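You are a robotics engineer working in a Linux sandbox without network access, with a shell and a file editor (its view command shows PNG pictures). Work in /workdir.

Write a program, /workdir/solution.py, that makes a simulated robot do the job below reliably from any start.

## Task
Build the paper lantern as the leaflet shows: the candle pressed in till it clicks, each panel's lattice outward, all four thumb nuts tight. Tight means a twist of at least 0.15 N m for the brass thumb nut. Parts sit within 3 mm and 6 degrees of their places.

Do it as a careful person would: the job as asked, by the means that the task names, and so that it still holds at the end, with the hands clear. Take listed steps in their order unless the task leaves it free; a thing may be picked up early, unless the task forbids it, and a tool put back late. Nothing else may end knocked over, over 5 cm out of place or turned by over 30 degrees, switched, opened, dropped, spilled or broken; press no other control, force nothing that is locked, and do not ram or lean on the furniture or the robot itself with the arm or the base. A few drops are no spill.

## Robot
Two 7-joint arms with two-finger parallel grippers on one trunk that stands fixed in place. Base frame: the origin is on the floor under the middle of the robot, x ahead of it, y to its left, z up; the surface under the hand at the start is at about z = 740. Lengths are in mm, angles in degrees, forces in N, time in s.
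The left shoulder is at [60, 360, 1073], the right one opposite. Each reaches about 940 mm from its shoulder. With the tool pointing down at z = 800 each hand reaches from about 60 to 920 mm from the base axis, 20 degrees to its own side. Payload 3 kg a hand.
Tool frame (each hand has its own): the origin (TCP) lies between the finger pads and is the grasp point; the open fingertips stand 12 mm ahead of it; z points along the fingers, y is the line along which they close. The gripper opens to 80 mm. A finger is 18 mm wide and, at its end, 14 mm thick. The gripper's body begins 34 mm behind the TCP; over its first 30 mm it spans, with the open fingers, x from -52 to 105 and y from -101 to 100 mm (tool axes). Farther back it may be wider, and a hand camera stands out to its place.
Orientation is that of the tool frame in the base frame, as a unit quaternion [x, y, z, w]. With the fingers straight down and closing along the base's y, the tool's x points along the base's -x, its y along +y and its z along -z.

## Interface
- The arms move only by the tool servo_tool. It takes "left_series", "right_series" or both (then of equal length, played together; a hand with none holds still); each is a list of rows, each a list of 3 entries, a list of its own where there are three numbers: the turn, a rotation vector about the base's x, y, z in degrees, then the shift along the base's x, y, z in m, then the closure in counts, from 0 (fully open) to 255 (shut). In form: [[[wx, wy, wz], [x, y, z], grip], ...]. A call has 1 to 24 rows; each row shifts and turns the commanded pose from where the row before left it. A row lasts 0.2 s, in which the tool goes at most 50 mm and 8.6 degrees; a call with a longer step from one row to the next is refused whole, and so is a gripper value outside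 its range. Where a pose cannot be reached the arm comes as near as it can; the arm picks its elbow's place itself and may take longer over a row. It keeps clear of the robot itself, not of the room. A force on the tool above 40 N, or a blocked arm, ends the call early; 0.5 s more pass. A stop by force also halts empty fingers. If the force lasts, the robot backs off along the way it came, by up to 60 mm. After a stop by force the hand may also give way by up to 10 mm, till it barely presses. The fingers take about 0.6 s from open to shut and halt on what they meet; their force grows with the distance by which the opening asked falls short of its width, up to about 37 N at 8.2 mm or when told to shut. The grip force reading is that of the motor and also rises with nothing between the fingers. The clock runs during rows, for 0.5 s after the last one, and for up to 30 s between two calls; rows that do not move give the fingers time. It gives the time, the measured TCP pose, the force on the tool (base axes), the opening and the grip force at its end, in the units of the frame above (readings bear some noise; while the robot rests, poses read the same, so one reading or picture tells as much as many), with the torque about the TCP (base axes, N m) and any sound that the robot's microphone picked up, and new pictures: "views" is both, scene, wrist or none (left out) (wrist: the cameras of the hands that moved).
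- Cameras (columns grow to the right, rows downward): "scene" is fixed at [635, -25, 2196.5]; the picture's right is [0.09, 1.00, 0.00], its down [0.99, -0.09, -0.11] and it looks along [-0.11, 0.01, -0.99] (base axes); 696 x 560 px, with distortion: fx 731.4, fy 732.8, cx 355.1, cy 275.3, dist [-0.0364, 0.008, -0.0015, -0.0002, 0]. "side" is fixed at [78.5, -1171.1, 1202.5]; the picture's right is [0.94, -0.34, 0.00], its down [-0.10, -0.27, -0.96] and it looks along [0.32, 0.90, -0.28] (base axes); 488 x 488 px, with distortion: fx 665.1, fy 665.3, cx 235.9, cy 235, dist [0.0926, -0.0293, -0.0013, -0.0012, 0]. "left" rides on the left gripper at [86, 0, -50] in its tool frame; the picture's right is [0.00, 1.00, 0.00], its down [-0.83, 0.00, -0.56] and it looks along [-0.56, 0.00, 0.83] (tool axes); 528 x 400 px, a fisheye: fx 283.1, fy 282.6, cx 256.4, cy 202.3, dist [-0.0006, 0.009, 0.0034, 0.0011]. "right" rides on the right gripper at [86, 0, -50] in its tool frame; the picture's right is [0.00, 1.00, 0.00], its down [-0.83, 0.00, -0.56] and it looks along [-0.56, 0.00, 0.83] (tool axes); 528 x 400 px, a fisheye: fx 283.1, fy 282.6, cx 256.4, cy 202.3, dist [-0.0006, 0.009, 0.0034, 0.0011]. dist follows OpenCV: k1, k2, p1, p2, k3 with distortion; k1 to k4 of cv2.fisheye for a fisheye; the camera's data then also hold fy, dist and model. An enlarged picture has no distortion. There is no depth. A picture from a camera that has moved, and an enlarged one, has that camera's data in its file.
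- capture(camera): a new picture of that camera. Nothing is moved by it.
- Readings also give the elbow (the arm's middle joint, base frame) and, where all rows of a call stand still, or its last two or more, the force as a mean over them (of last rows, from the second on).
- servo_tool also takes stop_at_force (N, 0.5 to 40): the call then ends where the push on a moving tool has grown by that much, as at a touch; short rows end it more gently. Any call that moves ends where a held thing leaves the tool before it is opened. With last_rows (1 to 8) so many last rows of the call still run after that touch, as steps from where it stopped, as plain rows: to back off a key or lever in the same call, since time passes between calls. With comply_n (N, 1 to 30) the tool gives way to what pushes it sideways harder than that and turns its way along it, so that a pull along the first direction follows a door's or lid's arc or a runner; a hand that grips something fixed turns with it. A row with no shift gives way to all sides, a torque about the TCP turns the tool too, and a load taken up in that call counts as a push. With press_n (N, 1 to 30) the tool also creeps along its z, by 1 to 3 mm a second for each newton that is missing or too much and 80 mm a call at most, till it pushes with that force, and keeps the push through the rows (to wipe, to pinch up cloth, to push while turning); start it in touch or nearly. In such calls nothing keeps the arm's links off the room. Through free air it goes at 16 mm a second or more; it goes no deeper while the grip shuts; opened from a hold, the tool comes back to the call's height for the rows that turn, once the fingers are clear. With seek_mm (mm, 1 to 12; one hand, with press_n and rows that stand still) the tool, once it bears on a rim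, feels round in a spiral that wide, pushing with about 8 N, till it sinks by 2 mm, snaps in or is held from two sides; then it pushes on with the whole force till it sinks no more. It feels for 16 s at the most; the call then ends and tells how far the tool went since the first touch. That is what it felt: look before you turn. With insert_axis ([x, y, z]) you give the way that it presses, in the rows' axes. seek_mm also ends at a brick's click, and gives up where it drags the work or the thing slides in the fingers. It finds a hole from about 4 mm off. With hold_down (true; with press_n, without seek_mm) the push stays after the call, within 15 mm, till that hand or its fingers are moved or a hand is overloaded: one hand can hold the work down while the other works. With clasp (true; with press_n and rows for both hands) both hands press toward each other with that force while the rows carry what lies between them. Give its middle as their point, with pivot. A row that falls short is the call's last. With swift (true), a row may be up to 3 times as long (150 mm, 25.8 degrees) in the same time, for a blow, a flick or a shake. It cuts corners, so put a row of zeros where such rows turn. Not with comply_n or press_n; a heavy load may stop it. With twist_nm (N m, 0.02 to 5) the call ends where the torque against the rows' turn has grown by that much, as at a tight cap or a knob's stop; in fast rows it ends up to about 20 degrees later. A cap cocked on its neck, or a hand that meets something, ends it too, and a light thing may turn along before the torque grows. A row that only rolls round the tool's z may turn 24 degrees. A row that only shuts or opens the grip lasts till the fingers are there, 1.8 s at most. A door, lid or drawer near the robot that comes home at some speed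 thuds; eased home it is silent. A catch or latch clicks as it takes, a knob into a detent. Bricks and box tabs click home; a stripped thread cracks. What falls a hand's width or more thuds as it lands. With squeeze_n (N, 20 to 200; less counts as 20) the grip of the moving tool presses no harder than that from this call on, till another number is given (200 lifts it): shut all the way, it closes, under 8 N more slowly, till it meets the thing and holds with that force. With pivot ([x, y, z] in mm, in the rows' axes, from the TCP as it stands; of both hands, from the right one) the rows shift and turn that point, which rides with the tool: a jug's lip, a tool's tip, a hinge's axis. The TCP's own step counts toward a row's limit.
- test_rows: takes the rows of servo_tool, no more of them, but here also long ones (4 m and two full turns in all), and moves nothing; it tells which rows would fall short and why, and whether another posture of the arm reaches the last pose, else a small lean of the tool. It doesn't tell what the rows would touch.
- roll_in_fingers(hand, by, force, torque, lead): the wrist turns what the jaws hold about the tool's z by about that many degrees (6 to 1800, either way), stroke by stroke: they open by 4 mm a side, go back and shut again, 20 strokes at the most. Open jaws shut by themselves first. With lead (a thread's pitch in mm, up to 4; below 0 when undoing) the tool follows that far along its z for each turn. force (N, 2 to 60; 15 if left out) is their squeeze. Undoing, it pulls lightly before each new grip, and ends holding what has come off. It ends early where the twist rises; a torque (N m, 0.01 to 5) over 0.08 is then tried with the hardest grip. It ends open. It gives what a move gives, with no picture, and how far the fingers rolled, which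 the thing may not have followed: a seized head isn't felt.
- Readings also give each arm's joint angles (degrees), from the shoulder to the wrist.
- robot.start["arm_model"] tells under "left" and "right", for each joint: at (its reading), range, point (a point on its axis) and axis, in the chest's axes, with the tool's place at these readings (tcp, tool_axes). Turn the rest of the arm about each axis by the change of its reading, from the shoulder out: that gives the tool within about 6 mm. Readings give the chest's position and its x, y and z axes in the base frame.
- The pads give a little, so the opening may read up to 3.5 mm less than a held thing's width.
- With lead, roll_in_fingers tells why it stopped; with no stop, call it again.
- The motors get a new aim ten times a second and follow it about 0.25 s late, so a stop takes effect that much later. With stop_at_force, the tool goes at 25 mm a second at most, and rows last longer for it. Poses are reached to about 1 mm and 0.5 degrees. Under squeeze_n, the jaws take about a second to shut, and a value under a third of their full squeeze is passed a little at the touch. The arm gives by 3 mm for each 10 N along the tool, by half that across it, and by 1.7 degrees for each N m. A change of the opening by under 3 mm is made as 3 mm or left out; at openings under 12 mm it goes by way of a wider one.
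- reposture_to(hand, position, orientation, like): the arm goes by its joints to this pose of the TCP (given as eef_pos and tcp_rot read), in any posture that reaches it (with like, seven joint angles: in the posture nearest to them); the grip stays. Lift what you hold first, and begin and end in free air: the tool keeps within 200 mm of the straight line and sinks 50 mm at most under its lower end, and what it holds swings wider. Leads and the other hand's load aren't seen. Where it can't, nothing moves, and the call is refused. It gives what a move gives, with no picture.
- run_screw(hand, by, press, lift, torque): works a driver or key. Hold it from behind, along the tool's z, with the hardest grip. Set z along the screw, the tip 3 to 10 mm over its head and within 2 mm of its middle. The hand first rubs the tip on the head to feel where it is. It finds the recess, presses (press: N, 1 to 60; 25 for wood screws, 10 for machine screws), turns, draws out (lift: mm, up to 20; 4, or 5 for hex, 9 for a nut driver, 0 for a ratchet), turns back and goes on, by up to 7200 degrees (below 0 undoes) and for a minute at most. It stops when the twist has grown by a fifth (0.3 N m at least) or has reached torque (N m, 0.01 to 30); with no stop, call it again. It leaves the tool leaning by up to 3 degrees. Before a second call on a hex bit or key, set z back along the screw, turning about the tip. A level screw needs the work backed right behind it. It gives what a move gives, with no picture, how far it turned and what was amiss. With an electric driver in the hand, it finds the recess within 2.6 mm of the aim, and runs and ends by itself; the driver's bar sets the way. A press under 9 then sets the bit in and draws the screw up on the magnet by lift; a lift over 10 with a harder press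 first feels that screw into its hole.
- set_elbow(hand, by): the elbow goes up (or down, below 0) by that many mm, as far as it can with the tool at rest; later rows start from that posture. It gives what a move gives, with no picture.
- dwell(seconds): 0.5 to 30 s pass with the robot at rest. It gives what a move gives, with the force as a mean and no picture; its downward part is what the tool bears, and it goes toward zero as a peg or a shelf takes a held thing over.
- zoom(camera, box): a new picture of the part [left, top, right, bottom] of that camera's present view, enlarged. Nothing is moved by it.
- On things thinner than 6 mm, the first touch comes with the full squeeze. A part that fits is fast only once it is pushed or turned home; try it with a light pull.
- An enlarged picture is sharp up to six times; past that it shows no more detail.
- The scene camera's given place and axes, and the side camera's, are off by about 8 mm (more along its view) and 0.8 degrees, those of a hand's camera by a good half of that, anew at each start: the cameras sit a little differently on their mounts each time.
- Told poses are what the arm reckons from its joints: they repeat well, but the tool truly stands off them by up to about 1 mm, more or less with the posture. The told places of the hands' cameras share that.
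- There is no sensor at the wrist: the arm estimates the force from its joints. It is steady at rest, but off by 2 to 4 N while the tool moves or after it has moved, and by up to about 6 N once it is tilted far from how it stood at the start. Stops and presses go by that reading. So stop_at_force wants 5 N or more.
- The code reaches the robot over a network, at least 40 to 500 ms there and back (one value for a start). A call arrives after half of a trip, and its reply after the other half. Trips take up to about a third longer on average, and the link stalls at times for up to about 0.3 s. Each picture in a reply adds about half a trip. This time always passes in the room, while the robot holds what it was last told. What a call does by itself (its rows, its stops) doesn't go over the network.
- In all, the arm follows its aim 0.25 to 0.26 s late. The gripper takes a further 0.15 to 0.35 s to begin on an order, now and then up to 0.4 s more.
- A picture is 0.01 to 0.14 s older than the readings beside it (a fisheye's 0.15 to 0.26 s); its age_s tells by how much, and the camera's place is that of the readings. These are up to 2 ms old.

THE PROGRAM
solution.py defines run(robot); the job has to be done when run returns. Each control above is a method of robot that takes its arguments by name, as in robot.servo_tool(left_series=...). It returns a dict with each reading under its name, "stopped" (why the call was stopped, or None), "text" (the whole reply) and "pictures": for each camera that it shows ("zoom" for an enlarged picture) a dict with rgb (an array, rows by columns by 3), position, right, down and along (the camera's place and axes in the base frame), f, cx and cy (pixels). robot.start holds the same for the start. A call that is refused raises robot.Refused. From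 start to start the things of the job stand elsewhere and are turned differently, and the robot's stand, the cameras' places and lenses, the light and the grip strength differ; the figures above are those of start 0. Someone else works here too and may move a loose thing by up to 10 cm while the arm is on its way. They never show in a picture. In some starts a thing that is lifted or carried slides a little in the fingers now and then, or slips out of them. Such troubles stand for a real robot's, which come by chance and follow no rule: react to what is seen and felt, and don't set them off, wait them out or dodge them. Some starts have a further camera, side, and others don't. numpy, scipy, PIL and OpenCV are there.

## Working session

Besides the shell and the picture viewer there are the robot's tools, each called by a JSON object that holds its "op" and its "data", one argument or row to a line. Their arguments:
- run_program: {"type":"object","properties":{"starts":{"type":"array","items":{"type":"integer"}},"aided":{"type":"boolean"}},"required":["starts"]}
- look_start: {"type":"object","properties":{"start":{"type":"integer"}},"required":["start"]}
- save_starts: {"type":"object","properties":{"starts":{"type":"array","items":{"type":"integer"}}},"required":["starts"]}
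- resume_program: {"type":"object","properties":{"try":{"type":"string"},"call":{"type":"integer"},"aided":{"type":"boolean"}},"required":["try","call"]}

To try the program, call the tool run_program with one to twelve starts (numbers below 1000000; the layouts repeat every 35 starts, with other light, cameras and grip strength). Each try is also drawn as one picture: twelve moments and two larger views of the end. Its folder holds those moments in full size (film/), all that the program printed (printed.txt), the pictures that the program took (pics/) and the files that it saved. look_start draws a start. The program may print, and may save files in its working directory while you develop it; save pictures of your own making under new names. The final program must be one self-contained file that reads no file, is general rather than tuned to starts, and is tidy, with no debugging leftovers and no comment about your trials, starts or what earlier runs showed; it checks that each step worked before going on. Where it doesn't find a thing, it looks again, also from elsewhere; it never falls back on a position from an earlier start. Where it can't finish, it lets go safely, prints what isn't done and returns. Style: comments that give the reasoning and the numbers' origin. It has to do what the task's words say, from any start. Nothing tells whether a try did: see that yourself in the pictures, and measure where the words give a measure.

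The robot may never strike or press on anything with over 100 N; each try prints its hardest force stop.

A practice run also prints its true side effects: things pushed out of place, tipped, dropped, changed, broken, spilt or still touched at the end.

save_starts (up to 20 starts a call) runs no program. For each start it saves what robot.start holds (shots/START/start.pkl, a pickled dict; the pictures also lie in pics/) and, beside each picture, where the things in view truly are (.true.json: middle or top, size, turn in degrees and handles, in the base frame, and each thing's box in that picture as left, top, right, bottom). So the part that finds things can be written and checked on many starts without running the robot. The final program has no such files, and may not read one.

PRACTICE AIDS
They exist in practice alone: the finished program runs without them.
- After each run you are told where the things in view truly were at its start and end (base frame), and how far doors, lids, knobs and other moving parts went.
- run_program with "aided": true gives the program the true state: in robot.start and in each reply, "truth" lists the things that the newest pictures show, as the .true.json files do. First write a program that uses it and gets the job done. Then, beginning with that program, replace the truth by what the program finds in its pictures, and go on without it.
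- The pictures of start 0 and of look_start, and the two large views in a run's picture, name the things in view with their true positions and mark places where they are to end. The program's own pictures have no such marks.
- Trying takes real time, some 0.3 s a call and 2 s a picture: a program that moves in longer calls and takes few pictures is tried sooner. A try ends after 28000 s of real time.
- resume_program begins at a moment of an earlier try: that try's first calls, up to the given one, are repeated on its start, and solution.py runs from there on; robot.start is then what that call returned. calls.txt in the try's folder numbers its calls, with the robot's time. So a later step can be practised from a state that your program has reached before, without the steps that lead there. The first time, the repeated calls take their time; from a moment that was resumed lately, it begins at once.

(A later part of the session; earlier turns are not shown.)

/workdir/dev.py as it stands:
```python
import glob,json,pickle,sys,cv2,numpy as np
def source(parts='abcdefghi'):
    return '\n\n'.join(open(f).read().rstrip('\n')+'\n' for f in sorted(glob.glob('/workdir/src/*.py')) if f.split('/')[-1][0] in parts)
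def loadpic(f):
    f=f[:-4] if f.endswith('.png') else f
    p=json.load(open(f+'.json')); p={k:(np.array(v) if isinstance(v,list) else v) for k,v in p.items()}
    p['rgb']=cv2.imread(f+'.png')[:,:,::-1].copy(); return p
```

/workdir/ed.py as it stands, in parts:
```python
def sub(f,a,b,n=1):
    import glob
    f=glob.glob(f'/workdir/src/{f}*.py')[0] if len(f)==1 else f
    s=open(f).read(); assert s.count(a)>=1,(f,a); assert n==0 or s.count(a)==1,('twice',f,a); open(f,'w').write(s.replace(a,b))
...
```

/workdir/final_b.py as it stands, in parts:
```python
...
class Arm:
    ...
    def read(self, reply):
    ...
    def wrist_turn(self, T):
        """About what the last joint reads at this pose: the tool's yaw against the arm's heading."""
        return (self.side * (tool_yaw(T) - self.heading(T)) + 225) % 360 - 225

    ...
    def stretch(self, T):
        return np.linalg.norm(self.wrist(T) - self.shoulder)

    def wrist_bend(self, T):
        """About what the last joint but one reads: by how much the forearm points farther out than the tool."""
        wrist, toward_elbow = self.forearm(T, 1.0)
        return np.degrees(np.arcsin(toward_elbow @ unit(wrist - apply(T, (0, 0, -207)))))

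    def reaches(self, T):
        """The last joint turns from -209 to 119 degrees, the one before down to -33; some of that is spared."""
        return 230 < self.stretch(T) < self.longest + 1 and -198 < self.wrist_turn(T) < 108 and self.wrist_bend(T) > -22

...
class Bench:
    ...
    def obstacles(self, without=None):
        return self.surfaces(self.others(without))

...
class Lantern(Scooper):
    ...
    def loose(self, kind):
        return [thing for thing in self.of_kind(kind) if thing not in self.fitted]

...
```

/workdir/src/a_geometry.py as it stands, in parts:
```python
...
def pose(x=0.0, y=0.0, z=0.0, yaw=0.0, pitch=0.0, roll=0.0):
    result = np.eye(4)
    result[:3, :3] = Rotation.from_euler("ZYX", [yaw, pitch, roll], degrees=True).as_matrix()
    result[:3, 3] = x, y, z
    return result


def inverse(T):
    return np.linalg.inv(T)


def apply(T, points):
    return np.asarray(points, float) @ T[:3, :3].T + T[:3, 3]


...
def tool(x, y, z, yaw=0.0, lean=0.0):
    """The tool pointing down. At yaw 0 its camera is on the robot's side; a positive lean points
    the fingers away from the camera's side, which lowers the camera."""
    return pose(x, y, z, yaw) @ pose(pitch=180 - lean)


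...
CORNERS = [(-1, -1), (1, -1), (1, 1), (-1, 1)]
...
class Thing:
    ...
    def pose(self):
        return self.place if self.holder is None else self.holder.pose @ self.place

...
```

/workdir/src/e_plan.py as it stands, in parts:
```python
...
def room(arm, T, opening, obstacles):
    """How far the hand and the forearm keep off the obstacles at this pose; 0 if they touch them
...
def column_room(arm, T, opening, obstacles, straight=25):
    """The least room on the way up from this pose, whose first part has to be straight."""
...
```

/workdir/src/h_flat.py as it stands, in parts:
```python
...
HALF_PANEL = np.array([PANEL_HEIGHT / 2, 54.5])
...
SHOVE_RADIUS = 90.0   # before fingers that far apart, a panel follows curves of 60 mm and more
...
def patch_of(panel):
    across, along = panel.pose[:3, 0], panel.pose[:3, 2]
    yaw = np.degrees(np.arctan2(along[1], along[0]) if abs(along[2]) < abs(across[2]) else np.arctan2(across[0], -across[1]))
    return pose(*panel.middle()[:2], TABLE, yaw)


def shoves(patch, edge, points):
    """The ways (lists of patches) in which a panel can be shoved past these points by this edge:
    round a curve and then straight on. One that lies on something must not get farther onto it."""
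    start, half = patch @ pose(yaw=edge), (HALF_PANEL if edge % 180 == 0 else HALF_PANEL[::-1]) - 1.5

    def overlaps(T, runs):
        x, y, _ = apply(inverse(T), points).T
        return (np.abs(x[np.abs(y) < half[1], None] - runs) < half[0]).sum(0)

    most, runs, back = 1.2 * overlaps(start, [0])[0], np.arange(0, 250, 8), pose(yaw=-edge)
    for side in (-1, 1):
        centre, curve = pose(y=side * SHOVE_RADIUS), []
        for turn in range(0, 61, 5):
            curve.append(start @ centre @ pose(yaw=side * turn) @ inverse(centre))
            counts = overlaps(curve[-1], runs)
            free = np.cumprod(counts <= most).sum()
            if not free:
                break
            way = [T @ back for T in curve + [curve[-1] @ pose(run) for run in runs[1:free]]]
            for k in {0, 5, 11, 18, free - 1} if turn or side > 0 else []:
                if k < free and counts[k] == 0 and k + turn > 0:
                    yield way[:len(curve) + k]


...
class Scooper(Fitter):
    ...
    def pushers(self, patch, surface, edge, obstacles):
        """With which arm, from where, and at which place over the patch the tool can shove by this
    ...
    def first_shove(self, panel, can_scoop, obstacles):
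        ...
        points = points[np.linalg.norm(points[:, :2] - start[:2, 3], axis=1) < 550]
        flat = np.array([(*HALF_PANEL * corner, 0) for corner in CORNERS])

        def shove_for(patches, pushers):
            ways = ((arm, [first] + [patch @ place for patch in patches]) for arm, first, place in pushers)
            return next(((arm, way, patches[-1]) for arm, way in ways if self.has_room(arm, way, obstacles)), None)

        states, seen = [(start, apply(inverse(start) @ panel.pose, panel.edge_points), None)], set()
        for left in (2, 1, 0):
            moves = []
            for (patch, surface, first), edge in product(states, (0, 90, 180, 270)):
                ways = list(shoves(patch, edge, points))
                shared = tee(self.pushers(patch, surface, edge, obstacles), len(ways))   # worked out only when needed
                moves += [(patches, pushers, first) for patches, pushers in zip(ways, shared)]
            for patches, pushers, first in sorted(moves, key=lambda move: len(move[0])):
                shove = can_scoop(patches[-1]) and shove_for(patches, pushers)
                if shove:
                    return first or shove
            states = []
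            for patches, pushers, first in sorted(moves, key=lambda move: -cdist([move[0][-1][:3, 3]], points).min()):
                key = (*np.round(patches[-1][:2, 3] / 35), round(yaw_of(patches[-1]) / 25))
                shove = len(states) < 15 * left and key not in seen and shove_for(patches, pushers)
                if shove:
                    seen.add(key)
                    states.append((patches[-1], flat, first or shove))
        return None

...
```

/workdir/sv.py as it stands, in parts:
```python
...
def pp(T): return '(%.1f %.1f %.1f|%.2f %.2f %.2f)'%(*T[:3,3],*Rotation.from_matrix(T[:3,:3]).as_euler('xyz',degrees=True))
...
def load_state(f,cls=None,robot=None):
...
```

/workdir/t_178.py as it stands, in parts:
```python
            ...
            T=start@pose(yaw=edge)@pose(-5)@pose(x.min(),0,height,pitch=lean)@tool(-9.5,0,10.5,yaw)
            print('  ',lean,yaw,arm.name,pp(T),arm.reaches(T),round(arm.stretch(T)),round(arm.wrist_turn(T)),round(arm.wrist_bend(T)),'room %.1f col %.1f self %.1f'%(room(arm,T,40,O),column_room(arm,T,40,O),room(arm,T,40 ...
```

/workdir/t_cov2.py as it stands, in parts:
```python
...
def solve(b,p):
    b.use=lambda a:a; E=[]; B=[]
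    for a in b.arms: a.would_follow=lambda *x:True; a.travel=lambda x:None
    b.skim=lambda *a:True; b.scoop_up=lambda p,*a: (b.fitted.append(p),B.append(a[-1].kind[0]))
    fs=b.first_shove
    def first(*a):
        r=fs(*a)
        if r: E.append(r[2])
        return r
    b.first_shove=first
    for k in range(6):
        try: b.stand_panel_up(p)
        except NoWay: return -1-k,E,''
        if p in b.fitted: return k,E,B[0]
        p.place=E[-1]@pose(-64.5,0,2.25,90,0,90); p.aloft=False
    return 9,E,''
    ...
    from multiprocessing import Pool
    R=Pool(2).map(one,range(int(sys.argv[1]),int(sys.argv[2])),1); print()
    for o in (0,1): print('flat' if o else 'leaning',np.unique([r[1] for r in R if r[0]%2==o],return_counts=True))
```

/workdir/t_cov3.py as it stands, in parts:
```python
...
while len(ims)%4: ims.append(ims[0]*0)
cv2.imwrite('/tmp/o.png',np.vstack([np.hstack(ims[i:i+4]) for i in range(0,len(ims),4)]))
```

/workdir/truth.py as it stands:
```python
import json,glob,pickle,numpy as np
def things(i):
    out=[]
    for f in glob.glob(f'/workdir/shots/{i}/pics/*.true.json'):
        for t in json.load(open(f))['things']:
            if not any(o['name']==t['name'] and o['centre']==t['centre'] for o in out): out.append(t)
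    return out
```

```bash
cd /workdir && cat src/d_arm.py src/e_plan.py
```

```text
# ---------------------------------------------------------------------------------------------
# An arm
# ---------------------------------------------------------------------------------------------

UPPER_ARM, FOREARM = 327.0, 393.0   # from the arm's model
EASY_STRETCH, FULL_STRETCH = 708.0, 716.5   # straight, they make 719
STRIDE = 35.0                       # a row may go 50 mm and 8.6 degrees


class Setback(Exception):
    """A step did not work out; it may be tried again."""


def between(start, end, share):
    result = np.eye(4)
    result[:3, :3] = Rotation.from_rotvec(turn_between(start, end) * share, degrees=True).as_matrix() @ start[:3, :3]
    result[:3, 3] = start[:3, 3] + (end[:3, 3] - start[:3, 3]) * share
    return result


def line(start, end, step=STRIDE):
    """The poses on the straight way, one for each row."""
    count = int(max(np.linalg.norm(end[:3, 3] - start[:3, 3]) / step, np.linalg.norm(turn_between(start, end)) / 8)) + 1
    return [between(start, end, (k + 1) / count) for k in range(count)]


class Arm:
    def __init__(self, robot, name):
        self.robot, self.name = robot, name
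        self.side = 1 if name == "left" else -1
        self.shoulder = np.array([60.0, 360.0 * self.side, 1073.0])
        self.parking = tool(400, 560 * self.side, 1120)      # out of the other arm's way and of its camera's sight
        self.hand = Thing("hand", np.eye(4), solids=[])      # holds what the fingers hold
        self.mount = Thing("camera", MOUNT, solids=[])       # where the camera truly sits
        self.told_mount = MOUNT                              # and where the robot takes it to sit
        self.bias = np.zeros(3)                              # from the readings to the camera's data
        self.balance = self.lens = None
        self.own_view = self.tips = None                     # a picture of the fingertips, and their model
        self.closure = 0
        self.longest = EASY_STRETCH
        self.fork_radius = 50.5
        self.clicked = False                                 # whether a click has been heard yet
        self.stuck = False                                   # whether it has fallen short in its present posture
        self.read(robot.start)
        self.easy_posture = self.joints
        # Rows count from the pose last commanded, and the joints stick by up to 0.5 mm short of
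        # that, so the commanded pose is kept apart from the measured one.
        self.aim = self.hand.pose

    def read(self, reply):
        measured = pose(*self.bias + reply[self.name + "_eef_pos"])
        measured[:3, :3] = Rotation.from_quat(reply[self.name + "_tcp_rot"]).as_matrix()
        self.hand.pose = measured
        self.opening = reply[self.name + "_opening"]
        self.squeeze = reply[self.name + "_finger_force"]
        self.torque = np.array(reply[self.name + "_ft_torque"])
        self.joints = list(reply[self.name + "_joint angles"])
        self.clicked |= "snap" in (reply.get("heard") or "")
        self.reply = reply

    def rows(self, path, start):
        return {self.name + "_series": [
            [turn_between(a, b).tolist(), ((b[:3, 3] - a[:3, 3]) / 1000).tolist(), self.closure]
            for a, b in zip([start, *path], path)]}

    def follow(self, path, **options):
        """Goes through these poses; gives why it was stopped, or None."""
        for first in range(0, len(path), 24):
            part = path[first:first + 24]
            self.read(self.robot.servo_tool(**self.rows(part, self.aim), **options))
            if self.reply["stopped"]:
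                self.aim = self.hand.pose
                if "forearm" in self.reply["stopped"]:   # it needs more room than was reckoned
                    self.fork_radius = min(self.fork_radius + 10, 82)
                return self.reply["stopped"]
            self.aim = part[-1]
        return None

    def move(self, target, step=STRIDE, **options):
        return self.follow(line(self.aim, target, step), **options)

    def travel(self, path):
        """Along a way that is meant to be free, till the arm is at rest."""
        stopped = self.follow([*path, path[-1]])
        if stopped:
            raise Setback(f"the {self.name} arm was stopped on its way: {stopped}")
        if np.linalg.norm(self.hand.pose[:3, 3] - self.aim[:3, 3]) > 8:
            self.aim, self.stuck = self.hand.pose, True
            raise Setback(f"the {self.name} arm fell short of its goal")

    def steer_to(self, target, point=(0, 0, 0), tolerance=0.35):
        """Brings a point that rides with the tool over its place at the target pose. The joints
        stick short of their aim, so the aim is shifted by most of what is still missing."""
        lag = self.aim[:3, 3] - self.hand.pose[:3, 3]
        aim = pose(*lag) @ target
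        for _ in range(6):
            stopped = self.follow([*line(self.aim, aim, 10), aim])
            if stopped:
                raise Setback(f"the {self.name} arm was stopped while it lined up: {stopped}")
            miss = apply(target, point) - apply(self.hand.pose, point)
            if np.linalg.norm(miss[:2]) < tolerance:
                break
            aim = pose(*0.7 * miss.clip(-3, 3)) @ aim
        if np.linalg.norm(miss) > 5:
            self.aim, self.stuck = self.hand.pose, True
            raise Setback(f"the {self.name} arm fell short while it lined up")

    def feel_along(self, shift, force, last=14.0):
        """Moves by this much or till it pushes with that force; tells whether it does. A stop comes
        0.25 s late, which adds 20 N at full speed, so the last mm are taken at 10 mm a second."""
        end = pose(*shift) @ self.aim
        near = between(self.aim, end, max(0.0, 1 - last / max(np.linalg.norm(shift), 1)))
        return self.follow(line(self.aim, near, 5) + line(near, end, 2), stop_at_force=force) is not None

    def sink_to(self, target, force, last=14.0):
        """Straight down to the target's height or till it pushes with that force; gives how far
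        over the target it ended."""
        self.feel_along((0, 0, target[2, 3] - self.hand.pose[2, 3]), force, last)
        return self.hand.pose[2, 3] - target[2, 3]

    def open_to(self, width, **options):
        """The fingers may be so late to begin that the call ends before they are there."""
        self.closure = int(round(255 * (1 - width / 80)))
        for _ in range(3):
            self.follow([self.aim], **options)
            if abs(self.opening - width) < 3.2 or (self.opening > width and self.squeeze > 15):
                break

    def roll(self, by, torque):
        """Turns a nut down its thread of 1 mm; gives why that ended early, if it did. The fingers end open."""
        self.read(self.robot.roll_in_fingers(hand=self.name, by=by, force=15, torque=torque, lead=1.0))
        self.aim, self.closure = self.hand.pose, int(255 * (1 - self.opening / 80))
        return self.reply["stopped"] or ""

    def flipped(self):
        """With the tool along the forearm the wrist can turn over; rows then run it into its ends."""
        return abs(self.joints[4]) > 100

    def wound_up(self):
        """With the upper arm upright, the first and third joints can run against each other to their
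        ends, or the elbow can swing out backward."""
        return max(abs(self.joints[0]), abs(self.joints[2])) > 80 or self.joints[1] < -38 or self.flipped()

    def reposture(self, T):
        """The robot may not find a way at its first go; nothing has moved then."""
        for _ in range(6):
            with suppress(self.robot.Refused):
                self.read(self.robot.reposture_to(hand=self.name, position=T[:3, 3].tolist(), like=self.easy_posture,
                                                  orientation=Rotation.from_matrix(T[:3, :3]).as_quat().tolist()))
                self.aim, self.stuck = self.hand.pose, False
                return
        raise Setback(f"the {self.name} arm finds no way to a better posture")

    def twist_in_steps(self, steps):
        """Turns clockwise in small steps; gives the mean twist against that. The estimate of the
        torque and the wrist's give of 1.7 degrees per N m both tell it, each to about 0.08 N m at
        a time. The pads creep, so it is read right after each step; the first takes up the play."""
        readings = []
        for _ in range(steps):
            self.follow([turned(self.aim, -4)])
            readings.append((self.torque[2], turn_between(self.aim, self.hand.pose)[2] / 1.7))
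        return np.mean(readings[1:])

    def outward(self, T):
        return unit(T[:2, 3] - self.shoulder[:2])

    def heading(self, T):
        return np.degrees(np.arctan2(*self.outward(T)[::-1]))

    def wrist_turn(self, T):
        """About what the last joint reads at this pose: the tool's yaw against the arm's heading."""
        return (self.side * (tool_yaw(T) - self.heading(T)) + 225) % 360 - 225

    def wrist(self, T):
        """It lies 207 mm behind the TCP and from there 88 mm across the tool, toward the shoulder."""
        behind = T[:3, 3] - 207 * T[:3, 2]
        inward = self.shoulder - behind
        return behind + 88 * unit(inward - (inward @ T[:3, 2]) * T[:3, 2])

    def stretch(self, T):
        return np.linalg.norm(self.wrist(T) - self.shoulder)

    def wrist_bend(self, T):
        """About what the last joint but one reads: by how much the forearm points farther out than the tool."""
        wrist, toward_elbow = self.forearm(T, 1.0)
        return np.degrees(np.arcsin(toward_elbow @ unit(wrist - apply(T, (0, 0, -207)))))

    def reaches(self, T):
        """The last joint turns from -209 to 119 degrees, the one before down to -33; some of that is spared."""
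        return 230 < self.stretch(T) < self.longest + 1 and -198 < self.wrist_turn(T) < 108 and self.wrist_bend(T) > -22

    def pulled_in(self, T):
        """The pose moved toward the shoulder as far as it takes to be in reach."""
        return pose(*-1.1 * max(self.stretch(T) - self.longest + 2, 0) * self.outward(T)) @ T

    def forearm(self, T, share=0.7):
        """From the wrist toward the elbow, which is taken to stand at this share of its full height."""
        wrist = self.wrist(T)
        span, back = np.linalg.norm(self.shoulder - wrist), unit(self.shoulder - wrist)
        rise = share * np.arccos(min(1.0, (FOREARM ** 2 + span ** 2 - UPPER_ARM ** 2) / (2 * FOREARM * span)))
        return wrist, np.cos(rise) * back + np.sin(rise) * unit(np.array([0, 0, 1]) - back[2] * back)

    def fork(self, T):
        """The forearm holds the wrist from the robot's inner side: the middles of balls that make up
        that bulge. The arm picks its elbow's place itself, which swings them round the tool."""
        behind = T[:3, 3] - 207 * T[:3, 2]
        back = unit(self.wrist(T) - behind)
        inner = self.side * np.cross(back, T[:3, 2])
        swung = np.outer(np.exp(1j * np.radians([5, -10, -25])), [88, 88 + 40j, 88 + 80j]).ravel()
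        return behind + np.outer(swung.real, back) + np.outer(swung.imag, inner)

    def across(self, start, end, bulge):
        """A way that turns the last joint within its range and bulges by this much (x, y)."""
        first = self.wrist_turn(start)
        if distance(start, self.aim) < 1:   # near the joint's ends only its reading tells which of them it is
            first += 360 * round((self.joints[6] - first) / 360)
        turn = self.side * (self.wrist_turn(end) - first) + self.heading(end) - self.heading(start)
        unturned = turned(end, -turn)
        count = 1 + int(max((np.linalg.norm(end[:3, 3] - start[:3, 3]) + 3 * np.linalg.norm(bulge)) / STRIDE,
                            (abs(turn) + np.linalg.norm(turn_between(start, unturned))) / 8))
        way = []
        for share in np.arange(1, count + 1) / count:
            T = turned(between(start, unturned, share), turn * share)
            way.append(pose(*bulge * np.sin(np.pi * share)) @ T)
        return way

    def lookout(self, point, turn, height, short=86.0, lean=0.0):
        """The tool at this wrist turn and height, its camera that far short of the point."""
        yaw, leaning = self.heading(pose(*point)) + self.side * turn, tool(0, 0, 0, 0, lean)
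        return self.pulled_in(pose(*point[:2], height, yaw) @ pose(-(leaning @ MOUNT)[0, 3] - short) @ leaning)

    def would_follow(self, *legs):
        """The robot's own word on a way. It takes 24 rows and two full turns, so it is told every
        few poses of each leg, and the leg's end."""
        step = max(3, 1 + sum(map(len, legs)) // (24 - len(legs)))
        path = [T for leg in legs for T in leg[::-step][::-1]]
        turns = np.cumsum([np.linalg.norm(turn_between(a, b)) for a, b in zip([self.aim, *path], path)])
        verdict = self.robot.test_rows(**self.rows(path[:np.searchsorted(turns, 700)], self.aim))
        return not any("fall short" in key for key in verdict)

    def view(self, picture):
        """The readings and the camera's data differ on the tool's place by a steady 0.6 mm or so, and
        by 0.3 at random. More than 1.4 comes from the mount. Parts are measured by the camera's
        data, so the readings are brought in line with these."""
        if self.balance is None:
            self.balance, self.lens = colour_balance(picture), Lens(picture)
            offset = apply(inverse(self.hand.pose @ MOUNT), np.array(picture["position"]))
            self.told_mount = MOUNT @ pose(*offset * (np.abs(offset) > 1.4))
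        view = View(picture, self.told_mount, self.mount, self.balance, hand_solids(self.opening))
        self.bias[:2] += 0.2 * (view.tool - self.hand.pose)[:2, 3].clip(-1, 1)
        self.hand.pose = view.tool
        return view

    def look(self):
        return self.view(self.robot.capture(camera=self.name)["pictures"][self.name])

    def zoom(self, points, margin=8):
        """An enlarged picture of these points, or the wide one if they fill most of it."""
        lens = self.lens
        pixels = lens.project(apply(inverse(self.hand.pose @ self.mount.pose), points))
        pixels = np.clip(pixels, 0, lens.size)
        half = np.maximum(np.ptp(pixels, axis=0) / 2 + margin, 36)
        if (half > 0.42 * lens.size).any():
            return self.look()
        middle = np.clip((pixels.min(0) + pixels.max(0)) / 2, half, lens.size - half)
        part = [int(v) for v in (*(middle - half), *(middle + half))]
        return self.view(self.robot.zoom(camera=self.name, box=part)["pictures"]["zoom"])
# ---------------------------------------------------------------------------------------------
# Choosing grips and ways
# ---------------------------------------------------------------------------------------------

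CLEAR_HEIGHT = 948.0   # the lantern with a nut standing on a stud reaches up to 939
SLIDERS = ("post", "panel", "candle")   # these can slide some 15 mm in the fingers and still be held


def hand_boxes(opening):
    """The hand as boxes in the tool frame (x, |y| and z, each from and to), as measured in
    pictures. All but the fingers carry a margin of 4 mm."""
    inner = opening / 2
    return np.array([
        [-9.5, 9.5, inner, inner + 15, -5, 10.5], [-6, 6, inner, inner + 15, 10, 12],   # fingertips
        [-11, 11, inner, inner + 19, -10, -5], [-12, 12, inner, inner + 28, -34, -10],  # fingers
        [-21, 21, 0, 105, -110, -33], [-30, 30, 0, 105, -110, -43],                     # body
        [70, 99, 0, 17, -110, -47], [28, 113, 0, 17, -110, -67],                        # camera
        [-57, -28, 0, 34, -110, -41],                                                   # plug
        [-68, 68, 0, 68, -270, -106]])                                                  # wrist


def box_gaps(points, boxes):
    """From the nearest of these points to the nearest of these boxes; 0 inside."""
    outside = np.maximum(boxes[:, None, 0::2] - points, points - boxes[:, None, 1::2]).clip(0)
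    return np.sqrt(np.einsum("bpk,bpk->bp", outside, outside).min(initial=1e6))


def room(arm, T, opening, obstacles):
    """How far the hand and the forearm keep off the obstacles at this pose; 0 if they touch them
    or the table."""
    boxes = hand_boxes(opening)
    extremes = np.stack([boxes[:, 0:2], boxes[:, [3, 3]] * [-1, 1], boxes[:, 4:6]], 1) * T[2, :3, None]
    lowest = T[2, 3] + extremes.min(2).sum(1).min()
    if lowest < TABLE + 1:
        return 0.0
    obstacles = obstacles[obstacles[:, 2] > lowest - 25]
    wrist, toward_elbow = arm.forearm(T)
    along = np.clip((obstacles - wrist) @ toward_elbow, 0, FOREARM)
    forearm = np.linalg.norm(obstacles - wrist - np.outer(along, toward_elbow), axis=1).min(initial=1e3) - 75
    fork = cdist(arm.fork(T), obstacles[obstacles[:, 2] > wrist[2] - 150]).min(initial=1e3) - arm.fork_radius
    local = apply(inverse(T), obstacles[np.linalg.norm(obstacles - T[:3, 3], axis=1) < 300])
    local[:, 1] = np.abs(local[:, 1])
    return max(0.0, min(forearm, fork, box_gaps(local, boxes)))


def column_room(arm, T, opening, obstacles, straight=25):
    """The least room on the way up from this pose, whose first part has to be straight."""
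    if not (arm.reaches(T) and arm.reaches(raised(T, straight))):
        return 0.0
    least = np.inf
    for height in (0, 15, 35, 60, 90, 130, 180):
        least = min(least, room(arm, arm.pulled_in(raised(T, height)), opening, obstacles))
        if least == 0:
            break
    return least


def load_room(load, T, obstacles):
    """How far the box around a thing keeps off the obstacles when the thing is at this pose."""
    corners = np.concatenate([solid.corners for solid in load.solids])
    near = obstacles[np.linalg.norm(obstacles - T[:3, 3], axis=1) < 200]
    return box_gaps(apply(inverse(T), near), np.c_[corners.min(0), corners.max(0)].reshape(1, 6))


def route(arm, start, goal, opening, obstacles, load=None, grip=None):
    """A clear way up, across and down, or None. load: what is held, with the tool at grip in its frame."""
    hang, floors = 35.0, [CLEAR_HEIGHT]
    slack = 2.4 if load is not None and load.kind in SLIDERS else 1
    if load is not None:
        corners = apply(inverse(load.pose @ grip), load.corners())
        hang = max(12.0, *(T[2, 3] - apply(T, corners)[:, 2].min() for T in (start, goal)))
        floors = [TABLE + 45, TABLE + 110, CLEAR_HEIGHT]   # what is carried low cannot fall far
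    inward = -arm.outward(between(start, goal, 0.5))
    aside = unit(goal[:2, 3] - start[:2, 3])[::-1] * [1, -1]
    for floor in floors:
        up, over = (raised(T, max(floor + hang - T[2, 3], 0)) for T in (start, goal))
        rising, sinking = (line(a, b) if a[2, 3] != b[2, 3] else [] for a, b in ((start, up), (over, goal)))
        margin = 0 if floor == CLEAR_HEIGHT else 12
        for bulge in (0 * inward, 70 * inward, 60 * aside, -60 * aside, 150 * inward):
            middle = arm.across(up, over, bulge)
            way = [arm.pulled_in(T) for T in rising + middle + sinking]
            margins = [0] * len(rising) + [margin] * len(middle) + [0] * len(sinking)
            if all(room(arm, T, opening, obstacles) > least
                   and (load is None or load_room(load, T @ inverse(grip), obstacles) > 2 + least * slack)
                   for T, least in zip(way, margins)):
                return way
    return None


class Grip:
    """A tool pose in a part's frame, the part's width there, and what speaks against this grip.
    The hand may come down that far aside, wide open; the jaws then draw the part to their middle."""

    def __init__(self, place, width, cost, aside=0.0):
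        self.place, self.start, self.width, self.cost = place, place @ pose(y=aside), width, cost
        self.opening = 80.0 if aside else width + 14 if width > 5 else 12.5   # the panels stand close together


def grips(width, places, yaws, leans, frame=np.eye(4), cost=0.0):
    """Leaning, and gripping off the first place, are for where nothing else reaches."""
    return [Grip(frame @ tool(*place, yaw, lean), width,
                 cost + abs(lean) / 8 + np.linalg.norm(np.subtract(place, places[0])) / 25)
            for place in places for yaw in yaws for lean in leans]


def with_off_centre(choices):
    """For a part so near to something tall that the hand has no room right over it."""
    return choices + [Grip(grip.place, grip.width, grip.cost + 5, side * (35 - grip.width / 2))
                      for grip in choices for side in (-1, 1)]


def both_ways(*angles):
    return [0] + [sign * angle for angle in angles for sign in (-1, 1)]


ALL_ROUND = range(0, 360, 15)
LYING = pose(z=18, pitch=90) @ pose(z=-CANDLE_LENGTH / 2)   # the candle on its side, seen from the table
# The fingertips stand 12 mm ahead of the TCP: these heights keep them 3 mm off what lies below.
GRIPS = {
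    "base": [grip for lean in both_ways(10, 20)   # by the cup, which is so low that all its height is needed
             for grip in grips(44, [(0, 0, BASE_TOP + 13 + abs(lean) / 8)], ALL_ROUND, [lean])],
    "post": grips(20, [(0, 0, POST_LENGTH - 8)], (0, 90, 180, 270), both_ways(8, 16, 24, 32, 40)),
    # A deep grip is the safer one. The camera has to look past the panel's end, to see its lower corner.
    "panel": [grip for depth, cost in ((15, 0), (9, 1.5), (4.5, 4)) for grip in
              grips(4.5, [(x, 0, PANEL_HEIGHT - depth) for x in both_ways(15, 30)], (0, 180), both_ways(8, 16, 24, 32), cost=cost)
              if abs((grip.place @ MOUNT)[0, 3]) > 70],
    "frame": [grip for side in (0, 90, 180, 270) for grip in
              grips(26, [(x, 62, 15.5) for x in both_ways(20)], (0, 180), both_ways(10, 20), pose(yaw=side))],
    "nut": grips(23, [(0, 0, 15), (0, 0, 18.5)], ALL_ROUND, [0]),   # upright, to be turned about the tool's axis
    # Taken at a slant while it lies, the candle comes upright at the opposite slant.
    "candle": [Grip(tool(-1, 0, 35, 0, lean), 36, abs(lean - 45) / 8) for lean in (45, 40, 50)]
    + grips(36, [(0, 0, 42)], range(0, 360, 30), both_ways(20), cost=2),   # if it has landed on its foot
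}
# For merely moving a part to a better place. Beside the posts the hand may have room only along
# the candle; it is then taken by its ends, above the wick.
ANY_GRIPS = {
    "nut": grips(23, [(0, 0, 16)], ALL_ROUND, both_ways(10, 20, 30))
    + [Grip(pose(yaw=yaw) @ tool(-7 * np.sign(lean), 0, 17, 0, lean), 23, abs(lean) / 8 + 1)   # with the very tips
       for yaw in ALL_ROUND for lean in (30, -30, -36, -42)],
    "candle": [Grip(inverse(LYING) @ pose(x, 0, 18, roll=roll) @ tool(0, 0, 0, yaw, lean) @ pose(z=-1 - abs(roll) / 6),
                    36, abs(lean) / 8 + abs(x) / 8 + abs(roll) / 5)
               for x in both_ways(17) for roll in both_ways(12, 24) for yaw in (0, 180) for lean in both_ways(15, 30, 42)]
    + [Grip(inverse(LYING) @ pose(z=18) @ tool(0, 0, 0, yaw, lean) @ pose(z=-15.5), CANDLE_LENGTH, 3 + abs(lean) / 8)
       for yaw in (90, 270) for lean in both_ways(15, 30, 42)],
    "frame": GRIPS["frame"],
    "post": [grip for side in (0, 90, 180, 270) for grip in
             grips(20, [(z, 0, 6) for z in (65, 35, 95, 5, 120)], (0, 180), both_ways(15, 30), pose(yaw=side, pitch=-90))],
}
# A fallen post is taken at a slant, like the candle, and by the side that is up.
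UPRIGHTING = [Grip(pose(yaw=side) @ tool(-lean / 7, 0, POST_LENGTH - 18, 0, lean), 20, lean / 20)
              for side in (0, 90, 180, 270) for lean in (0, 20, 32, 45, 50)]
TIPPING = (-46, 32)   # the leans at which the plug and the camera just clear the table
# Heights over its seat at which a part is lined up: just over where it first meets anything.
# A post may have slid; a panel has to pass the studs' tips first, then the tops of the grooves.
LINE_UP = {"candle": (28,), "post": (44, 24), "panel": (158, 134), "frame": (27,), "nut": (16,)}


def grips_as_it_lies(nut, leans):
    """Grips across a nut's flange, however it lies. With the tool at a slant the fingers stay a
    little short, so that their tips still clear the table when the slant is reversed."""
    axis, middle = nut.pose[:3, 2], apply(nut.pose, (0, 0, 10.5))
    yaws = range(0, 360, 20) if abs(axis[2]) > 0.7 else np.degrees(np.arctan2(axis[1], axis[0])) + np.array([0, 180])
    floor = nut.corners()[:, 2].min()
    return [Grip(inverse(nut.pose) @ pose(*middle[:2], floor, yaw) @ tool(-4 * np.sign(lean), 0, 16, 0, lean), 23, abs(lean) / 20)
            for yaw in yaws for lean in leans]


class Seat(Thing):
    """Where a part is to go, in the lantern, a stand or on the table, and what speaks against this place."""

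    def __init__(self, place, holder=None, cost=0.0):
        super().__init__("seat", place, holder, [])
        self.cost = cost
        self.in_lantern = holder is not None and holder.kind == "base"

    def heights(self, kind):
        return LINE_UP[kind] if self.in_lantern or kind == "post" else (25,)

    def taking(self, thing, grip):
        return self


class TiltedSeat(Seat):
    """Its place is that of the tool: the part is set on the table below, as it then hangs."""

    def taking(self, thing, grip):
        place = self.place @ inverse(grip.place)
        lowest = min(apply(place, solid.corners)[:, 2].min() for solid in thing.solids)
        if tilt_of(place) < tilt_of(thing.pose) - 65:
            return Seat(raised(place, TABLE - lowest), cost=self.cost)
        return None


def plans_for(arm, thing, choices, seats, obstacles, tried):
    """Ways (cost, grip, seat) in which this arm can take the thing and set it down. A grip that has
    been tried on it counts as worse."""
    plans = []
    costs = {grip: grip.cost + 1.2 * tried.count((arm, thing, grip)) for grip in choices}
    for grip in sorted(choices, key=costs.get):
        if plans and costs[grip] > min(plan[0] for plan in plans):
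            break
        start = thing.pose @ grip.start
        start_room = column_room(arm, start, grip.opening, obstacles)
        for seat in filter(None, [seat.taking(thing, grip) for seat in seats if start_room > 0]):
            end = seat.pose @ grip.place
            end_room = column_room(arm, end, grip.opening, obstacles, seat.heights(thing.kind)[0])
            if end_room > 0:
                # Room counts most; then a short way for the last joint, well within its range. A wrist
                # that is all but straight follows badly.
                turns = np.array([arm.wrist_turn(start), arm.wrist_turn(end)]) + 40
                strain = np.ptp(turns) / 300 + (np.abs(turns) / 400 + (np.abs(turns) - 100).clip(0) / 80).sum()
                strain += sum(max(15 - arm.wrist_bend(T), 0) for T in (start, end)) / 10
                plans.append((costs[grip] + seat.cost + 5 / (1 + start_room) + 5 / (1 + end_room) + strain, grip, seat))
    return plans
```

```bash
cd /workdir && cat > t_178b.py <<'E'
from sv import *
import tw
b=load_state('runs/077_start178/step36.pkl'); p,=b.loose('panel')
def draw(b,p,extra=(),f='/tmp/o.png'):
    im=np.full((800,1100,3),255,np.uint8); px=lambda P:(int(550-P[1]),int(1020-P[0]))
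    for P in b.obstacles(p): cv2.circle(im,px(P),1,(int(max(0,255-(P[2]-740)*2)),120,int(min(255,(P[2]-740)*2))),-1)
    for P in apply(p.pose,p.edge_points): cv2.circle(im,px(P),1,(0,0,0),-1)
    for T in extra: cv2.polylines(im,[np.array([px(apply(T,(*HALF_PANEL*c,0))) for c in CORNERS])],True,(0,160,0))
    cv2.imwrite(f,im)
O=b.obstacles(p); start=patch_of(p); print(pp(start)); surface=apply(inverse(start)@p.pose,p.edge_points)
E=[]
for edge in (0,90,180,270):
    P=list(b.pushers(start,surface,edge,O)); S=list(shoves(start,edge,O)); print(edge,len(P),len(S),[pp(s[-1]) for s in S][:8])
    x,_,z=apply(pose(yaw=-edge),surface).T; height=2.6
    if len(P): E+=[s[-1] for s in S]
    for lean,yaw,arm in product((0,15,30),(180,0),b.arms):
        T=start@pose(yaw=edge)@pose(-5)@pose(x.min(),0,height,pitch=lean)@tool(-9.5,0,10.5,yaw)
        print('  ',lean,yaw,arm.name,pp(T),arm.reaches(T),round(arm.stretch(T)),round(arm.wrist_turn(T)),round(arm.wrist_bend(T)),'room %.1f col %.1f self %.1f'%(room(arm,T,40,O),column_room(arm,T,40,O),room(arm,T,40,apply(start,surface)))) if T[0,3]>790 else 0
draw(b,p,E)
E
OMP_NUM_THREADS=1 python3 t_178b.py
```

```text
(741.1 -0.2 740.0|0.00 0.00 -5.04)
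0 10 1 ['(765.0 -2.3 740.0|0.00 0.00 -5.04)']
90 5 0 []
180 6 3 ['(701.3 3.3 740.0|0.00 0.00 -5.04)', '(653.5 7.5 740.0|0.00 0.00 -5.04)', '(613.6 11.0 740.0|0.00 0.00 -5.04)']
   0 180 right (819.8 -7.2 753.1|180.00 0.00 174.96) False 758 30 81 room 0.0 col 0.0 self 5.0
   0 180 left (819.8 -7.2 753.1|180.00 0.00 174.96) False 764 21 82 room 0.0 col 0.0 self 5.0
   0 0 right (819.8 -7.2 753.1|180.00 0.00 -5.04) False 758 -150 81 room 0.0 col 0.0 self 5.0
   0 0 left (819.8 -7.2 753.1|180.00 0.00 -5.04) False 764 -159 82 room 0.0 col 0.0 self 5.0
   15 180 right (816.8 -6.9 755.2|180.00 15.00 174.96) False 717 30 61 room 0.0 col 0.0 self 4.3
   15 180 left (816.8 -6.9 755.2|180.00 15.00 174.96) False 719 21 63 room 0.0 col 0.0 self 4.3
   15 0 right (816.8 -6.9 755.2|180.00 -15.00 -5.04) False 717 -150 61 room 0.0 col 0.0 self 4.3
   15 0 left (816.8 -6.9 755.2|180.00 -15.00 -5.04) False 719 -159 63 room 0.0 col 0.0 self 4.3
   30 180 right (813.3 -6.6 756.4|180.00 30.00 174.96) True 686 30 36 room 6.0 col 6.0 self 3.4
   30 180 left (813.3 -6.6 756.4|180.00 30.00 174.96) True 687 21 33 room 0.0 col 0.0 self 3.4
   30 0 right (813.3 -6.6 756.4|180.00 -30.00 -5.04) True 686 -150 36 room 6.0 col 6.0 self 3.4
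   30 0 left (813.3 -6.6 756.4|180.00 -30.00 -5.04) True 687 -159 33 room 0.0 col 0.0 self 3.4
270 0 64 ['(740.1 -8.0 740.0|0.00 0.00 -10.04)', '(733.1 -47.4 740.0|0.00 0.00 -10.04)', '(724.8 -94.7 740.0|0.00 0.00 -10.04)', '(717.8 -134.0 740.0|0.00 0.00 -10.04)', '(738.4 -15.7 740.0|0.00 0.00 -15.04)', '(728.0 -54.3 740.0|0.00 0.00 -15.04)', '(715.6 -100.7 740.0|0.00 0.00 -15.04)', '(707.3 -131.6 740.0|0.00 0.00 -15.04)']
```

View /tmp/o.png

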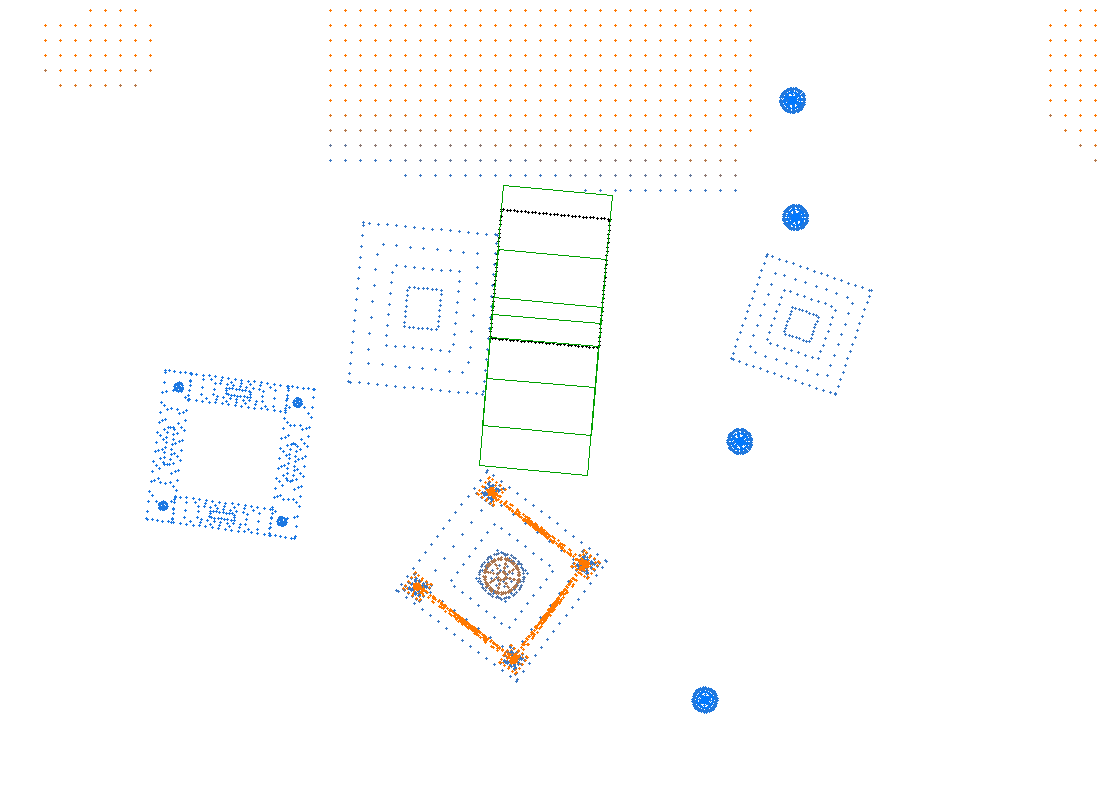

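```bash
cd /workdir
python3 - <<'E'
from ed import *
sub('src/h_flat.py','''    for side in (-1, 1):
        centre, curve = pose(y=side * SHOVE_RADIUS), []
        for turn in range(0, 61, 5):
            curve.append(start @ centre @ pose(yaw=side * turn) @ inverse(centre))
''','''    for side in (-1, 1):
        # Its tail swings out by 14 mm in a curve. Where something is in the way, it slides along that instead.
        hemmed_in = overlaps(start @ pose(-0.8 * half[0], -side * 14) @ pose(yaw=0), [0])[0] > most
        centre, curve = pose(-half[0] * hemmed_in, side * SHOVE_RADIUS), []
        for turn in range(0, 61, 5):
            curve.append(start @ centre @ pose(yaw=side * turn) @ inverse(centre))
''')
E
python3 - <<'E'
import sys; sys.path.insert(0,'/workdir')
from ed import *
sub('src/h_flat.py','''overlaps(start @ pose(-0.8 * half[0], -side * 14) @ pose(yaw=0), [0])[0] > most''','''overlaps(start @ pose(y=-side * 14), [0])[0] > most''')
E
cat t_cov3.py; cat sv.py | head -30; (export OMP_NUM_THREADS=1; timeout 560 python3 t_cov2.py 0 48)
```

```text
from t_cov2 import *
ims=[]
for k in map(int,sys.argv[1:]):
    f,b,p=case(k); im=np.full((760,900,3),255,np.uint8); px=lambda P:(int(600-P[1]),int(980-P[0]))
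    for P in grid_at(TABLE)[ndimage.binary_dilation(b.table)&~b.table]: cv2.circle(im,px(P),1,(0,160,0),-1)
    O=b.obstacles(p)
    for P in O: cv2.circle(im,px(P),2,(int(max(0,255-(P[2]-740)*2)),120,int(min(255,(P[2]-740)*2))),-1)
    for P in apply(p.pose,p.edge_points): cv2.circle(im,px(P),2,(0,0,0),-1)
    start=patch_of(p); surface=apply(inverse(start)@p.pose,p.edge_points); pts=np.r_[O,grid_at(TABLE)[ndimage.binary_dilation(b.table)&~b.table]]
    for edge in (0,90,180,270):
        P=list(b.pushers(start,surface,edge,O)); W=list(shoves(start,edge,pts))
        cv2.putText(im,f'{len(P)}/{len(W)}',px(apply(start@pose(yaw=edge),(-85,0,0))+[0,35,0]),0,.9,(0,0,200),2)
    cv2.putText(im,f'{k} tilt {tilt_of(p.pose):.0f}',(10,740),0,1.2,(0,0,0),2)
    ims.append(cv2.resize(im,None,fx=.44,fy=.44,interpolation=cv2.INTER_AREA))
while len(ims)%4: ims.append(ims[0]*0)
cv2.imwrite('/tmp/o.png',np.vstack([np.hstack(ims[i:i+4]) for i in range(0,len(ims),4)]))
# offline survey replay helper
from tw import *
import tw,sys,os,re,time
np.set_printoptions(precision=2,suppress=True,linewidth=220)
def pp(T): return '(%.1f %.1f %.1f|%.2f %.2f %.2f)'%(*T[:3,3],*Rotation.from_matrix(T[:3,:3]).as_euler('xyz',degrees=True))
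def replay(run,cls=None):
    i=int(run.split('start')[1]); fs=[f for f in sorted(glob.glob(f'runs/{run}/pics/*.png'),key=lambda f:int(f.split('/')[-1].split('_')[0])) if '/000_' not in f][:18]
    if run.startswith('027'): fs[4],fs[5]=fs[5],fs[4]; fs[10],fs[11]=fs[11],fs[10]
    class R: start=pickle.load(open(f'shots/{i%35}/start.pkl','rb'))
    b=(cls or Bench)(R); b.out=[]; b.go=lambda *a:None; b.find_again=lambda a,t: b.out.append('AGAIN '+t.kind)
    def nowhere(t): raise Setback('no '+t.kind)
    b.find_anywhere=nowhere
    if int(run[:3])<30: b.look_around=lambda: [b.arms[k//2].look() for k in range(4)]
    for a in b.arms:
        a.look=lambda a=a: a.view(loadpic(fs.pop(0))); a.zoom=lambda *x,a=a: a.view(loadpic(fs.pop(0))); a.open_to=lambda w,a=a: setattr(a,'opening',w+.1)
    return b
def load_state(f,cls=None,robot=None):
    D=pickle.load(open(f,'rb'))
    class R: start=pickle.load(open('shots/0/start.pkl','rb'))
    b=(cls or Lantern)(robot or R); T=[]
    for k,p,h,ho,fi in D['things']:
        t=Thing(k,p); t.home=h; T.append(t)
    for t,(k,p,h,ho,fi) in zip(T,D['things']):
        t.holder=None if ho is None else (T[ho] if isinstance(ho,int) else [a.hand for a in b.arms if a.name==ho][0])
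        if fi: b.fitted.append(t)
    for t,al in zip(T,D.get('aloft',[])): t.aloft=al
    for t in T:
        if t.holder is None: t.home=t.place
    b.way_made=True; b.things=T; b.base=b.of_kind('base')[0]
    for a,(m,bal,aim,cl,lens) in zip(b.arms,D['arms']):
1:1b/n1/0s 0:2b/n4/4s 3:1b/n4/0s 4:1b/n4/0s 2:-1/n1/6s 5:2b/n2/3s 7:1b/n2/0s 8:3b/n1/12s 9:1b/n3/0s 6:-1/n4/23s 10:-1/n3/7s 11:3b/n3/10s 12:2b/n3/14s 14:1b/n1/0s 13:3b/n3/17s 15:3b/n4/12s 17:-1/n3/2s 18:-1/n3/0s 19:-1/n1/2s 20:-1/n3/1s 21:2b/n3/5s 22:-1/n4/0s 16:-1/n3/24s 23:-1/n1/10s 25:1b/n2/0s 26:2b/n3/6s 27:-1/n4/8s 24:3b/n2/16s 29:1b/n3/0s 28:-1/n3/11s 30:-1/n2/16s 32:2b/n1/5s 31:3b/n2/11s 33:2b/n1/3s 34:2b/n2/4s 35:3b/n2/10s 37:1b/n4/0s 36:3b/n2/11s 39:3b/n3/8s 38:-1/n4/11s 41:1b/n3/0s 42:2p/n3/11s 43:-1/n2/0s 44:2b/n2/3s 40:2p/n4/18s 46:-1/n2/0s 47:2b/n3/4s 45:1p/n4/6s 
leaning (array([-1,  1,  2,  3]), array([11,  2,  8,  3]))
flat (array([-1,  1,  2,  3]), array([5, 9, 4, 6]))
```

```bash
cd /workdir && cp src/h_flat.py /tmp/h3.py && python3 - <<'E'
from ed import *
sub('src/h_flat.py','for left in (2, 1, 0):','for breadth in (30, 15, 15, 15, 0):')
sub('src/h_flat.py','len(states) < 15 * left','len(states) < breadth')
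s=open('t_cov2.py').read()
s=s.replace("range(int(sys.argv[1]),int(sys.argv[2])),1)","range(int(sys.argv[1]),int(sys.argv[2])) if len(sys.argv)==3 else list(map(int,sys.argv[1:])),1)").replace("for k in range(6):","for k in range(8):")
open('t_cov2.py','w').write(s)
E
(export OMP_NUM_THREADS=1; timeout 560 python3 t_cov2.py 2 6 10 16 17 18 19 20 22 23 27 28 30 38 43 46)
```

```text
2:-1/n1/4s 10:-1/n3/6s 6:-1/n4/53s 17:-1/n3/3s 18:-1/n3/0s 19:-1/n1/2s 16:-1/n3/50s 20:-1/n3/1s 22:-1/n4/1s 23:-1/n1/18s 27:-1/n4/21s 28:-1/n3/23s 38:-1/n4/16s 30:-1/n2/36s 43:-1/n2/0s 46:-1/n2/0s 
leaning (array([-1]), array([11]))
flat (array([-1]), array([5]))
```

```bash
cd /workdir && cp /tmp/h3.py src/h_flat.py && OMP_NUM_THREADS=1 python3 t_cov3.py 2 6 10 16 17 18 19 20 22 23 27 28 30 38 43 46
```

```text
(no output)
```

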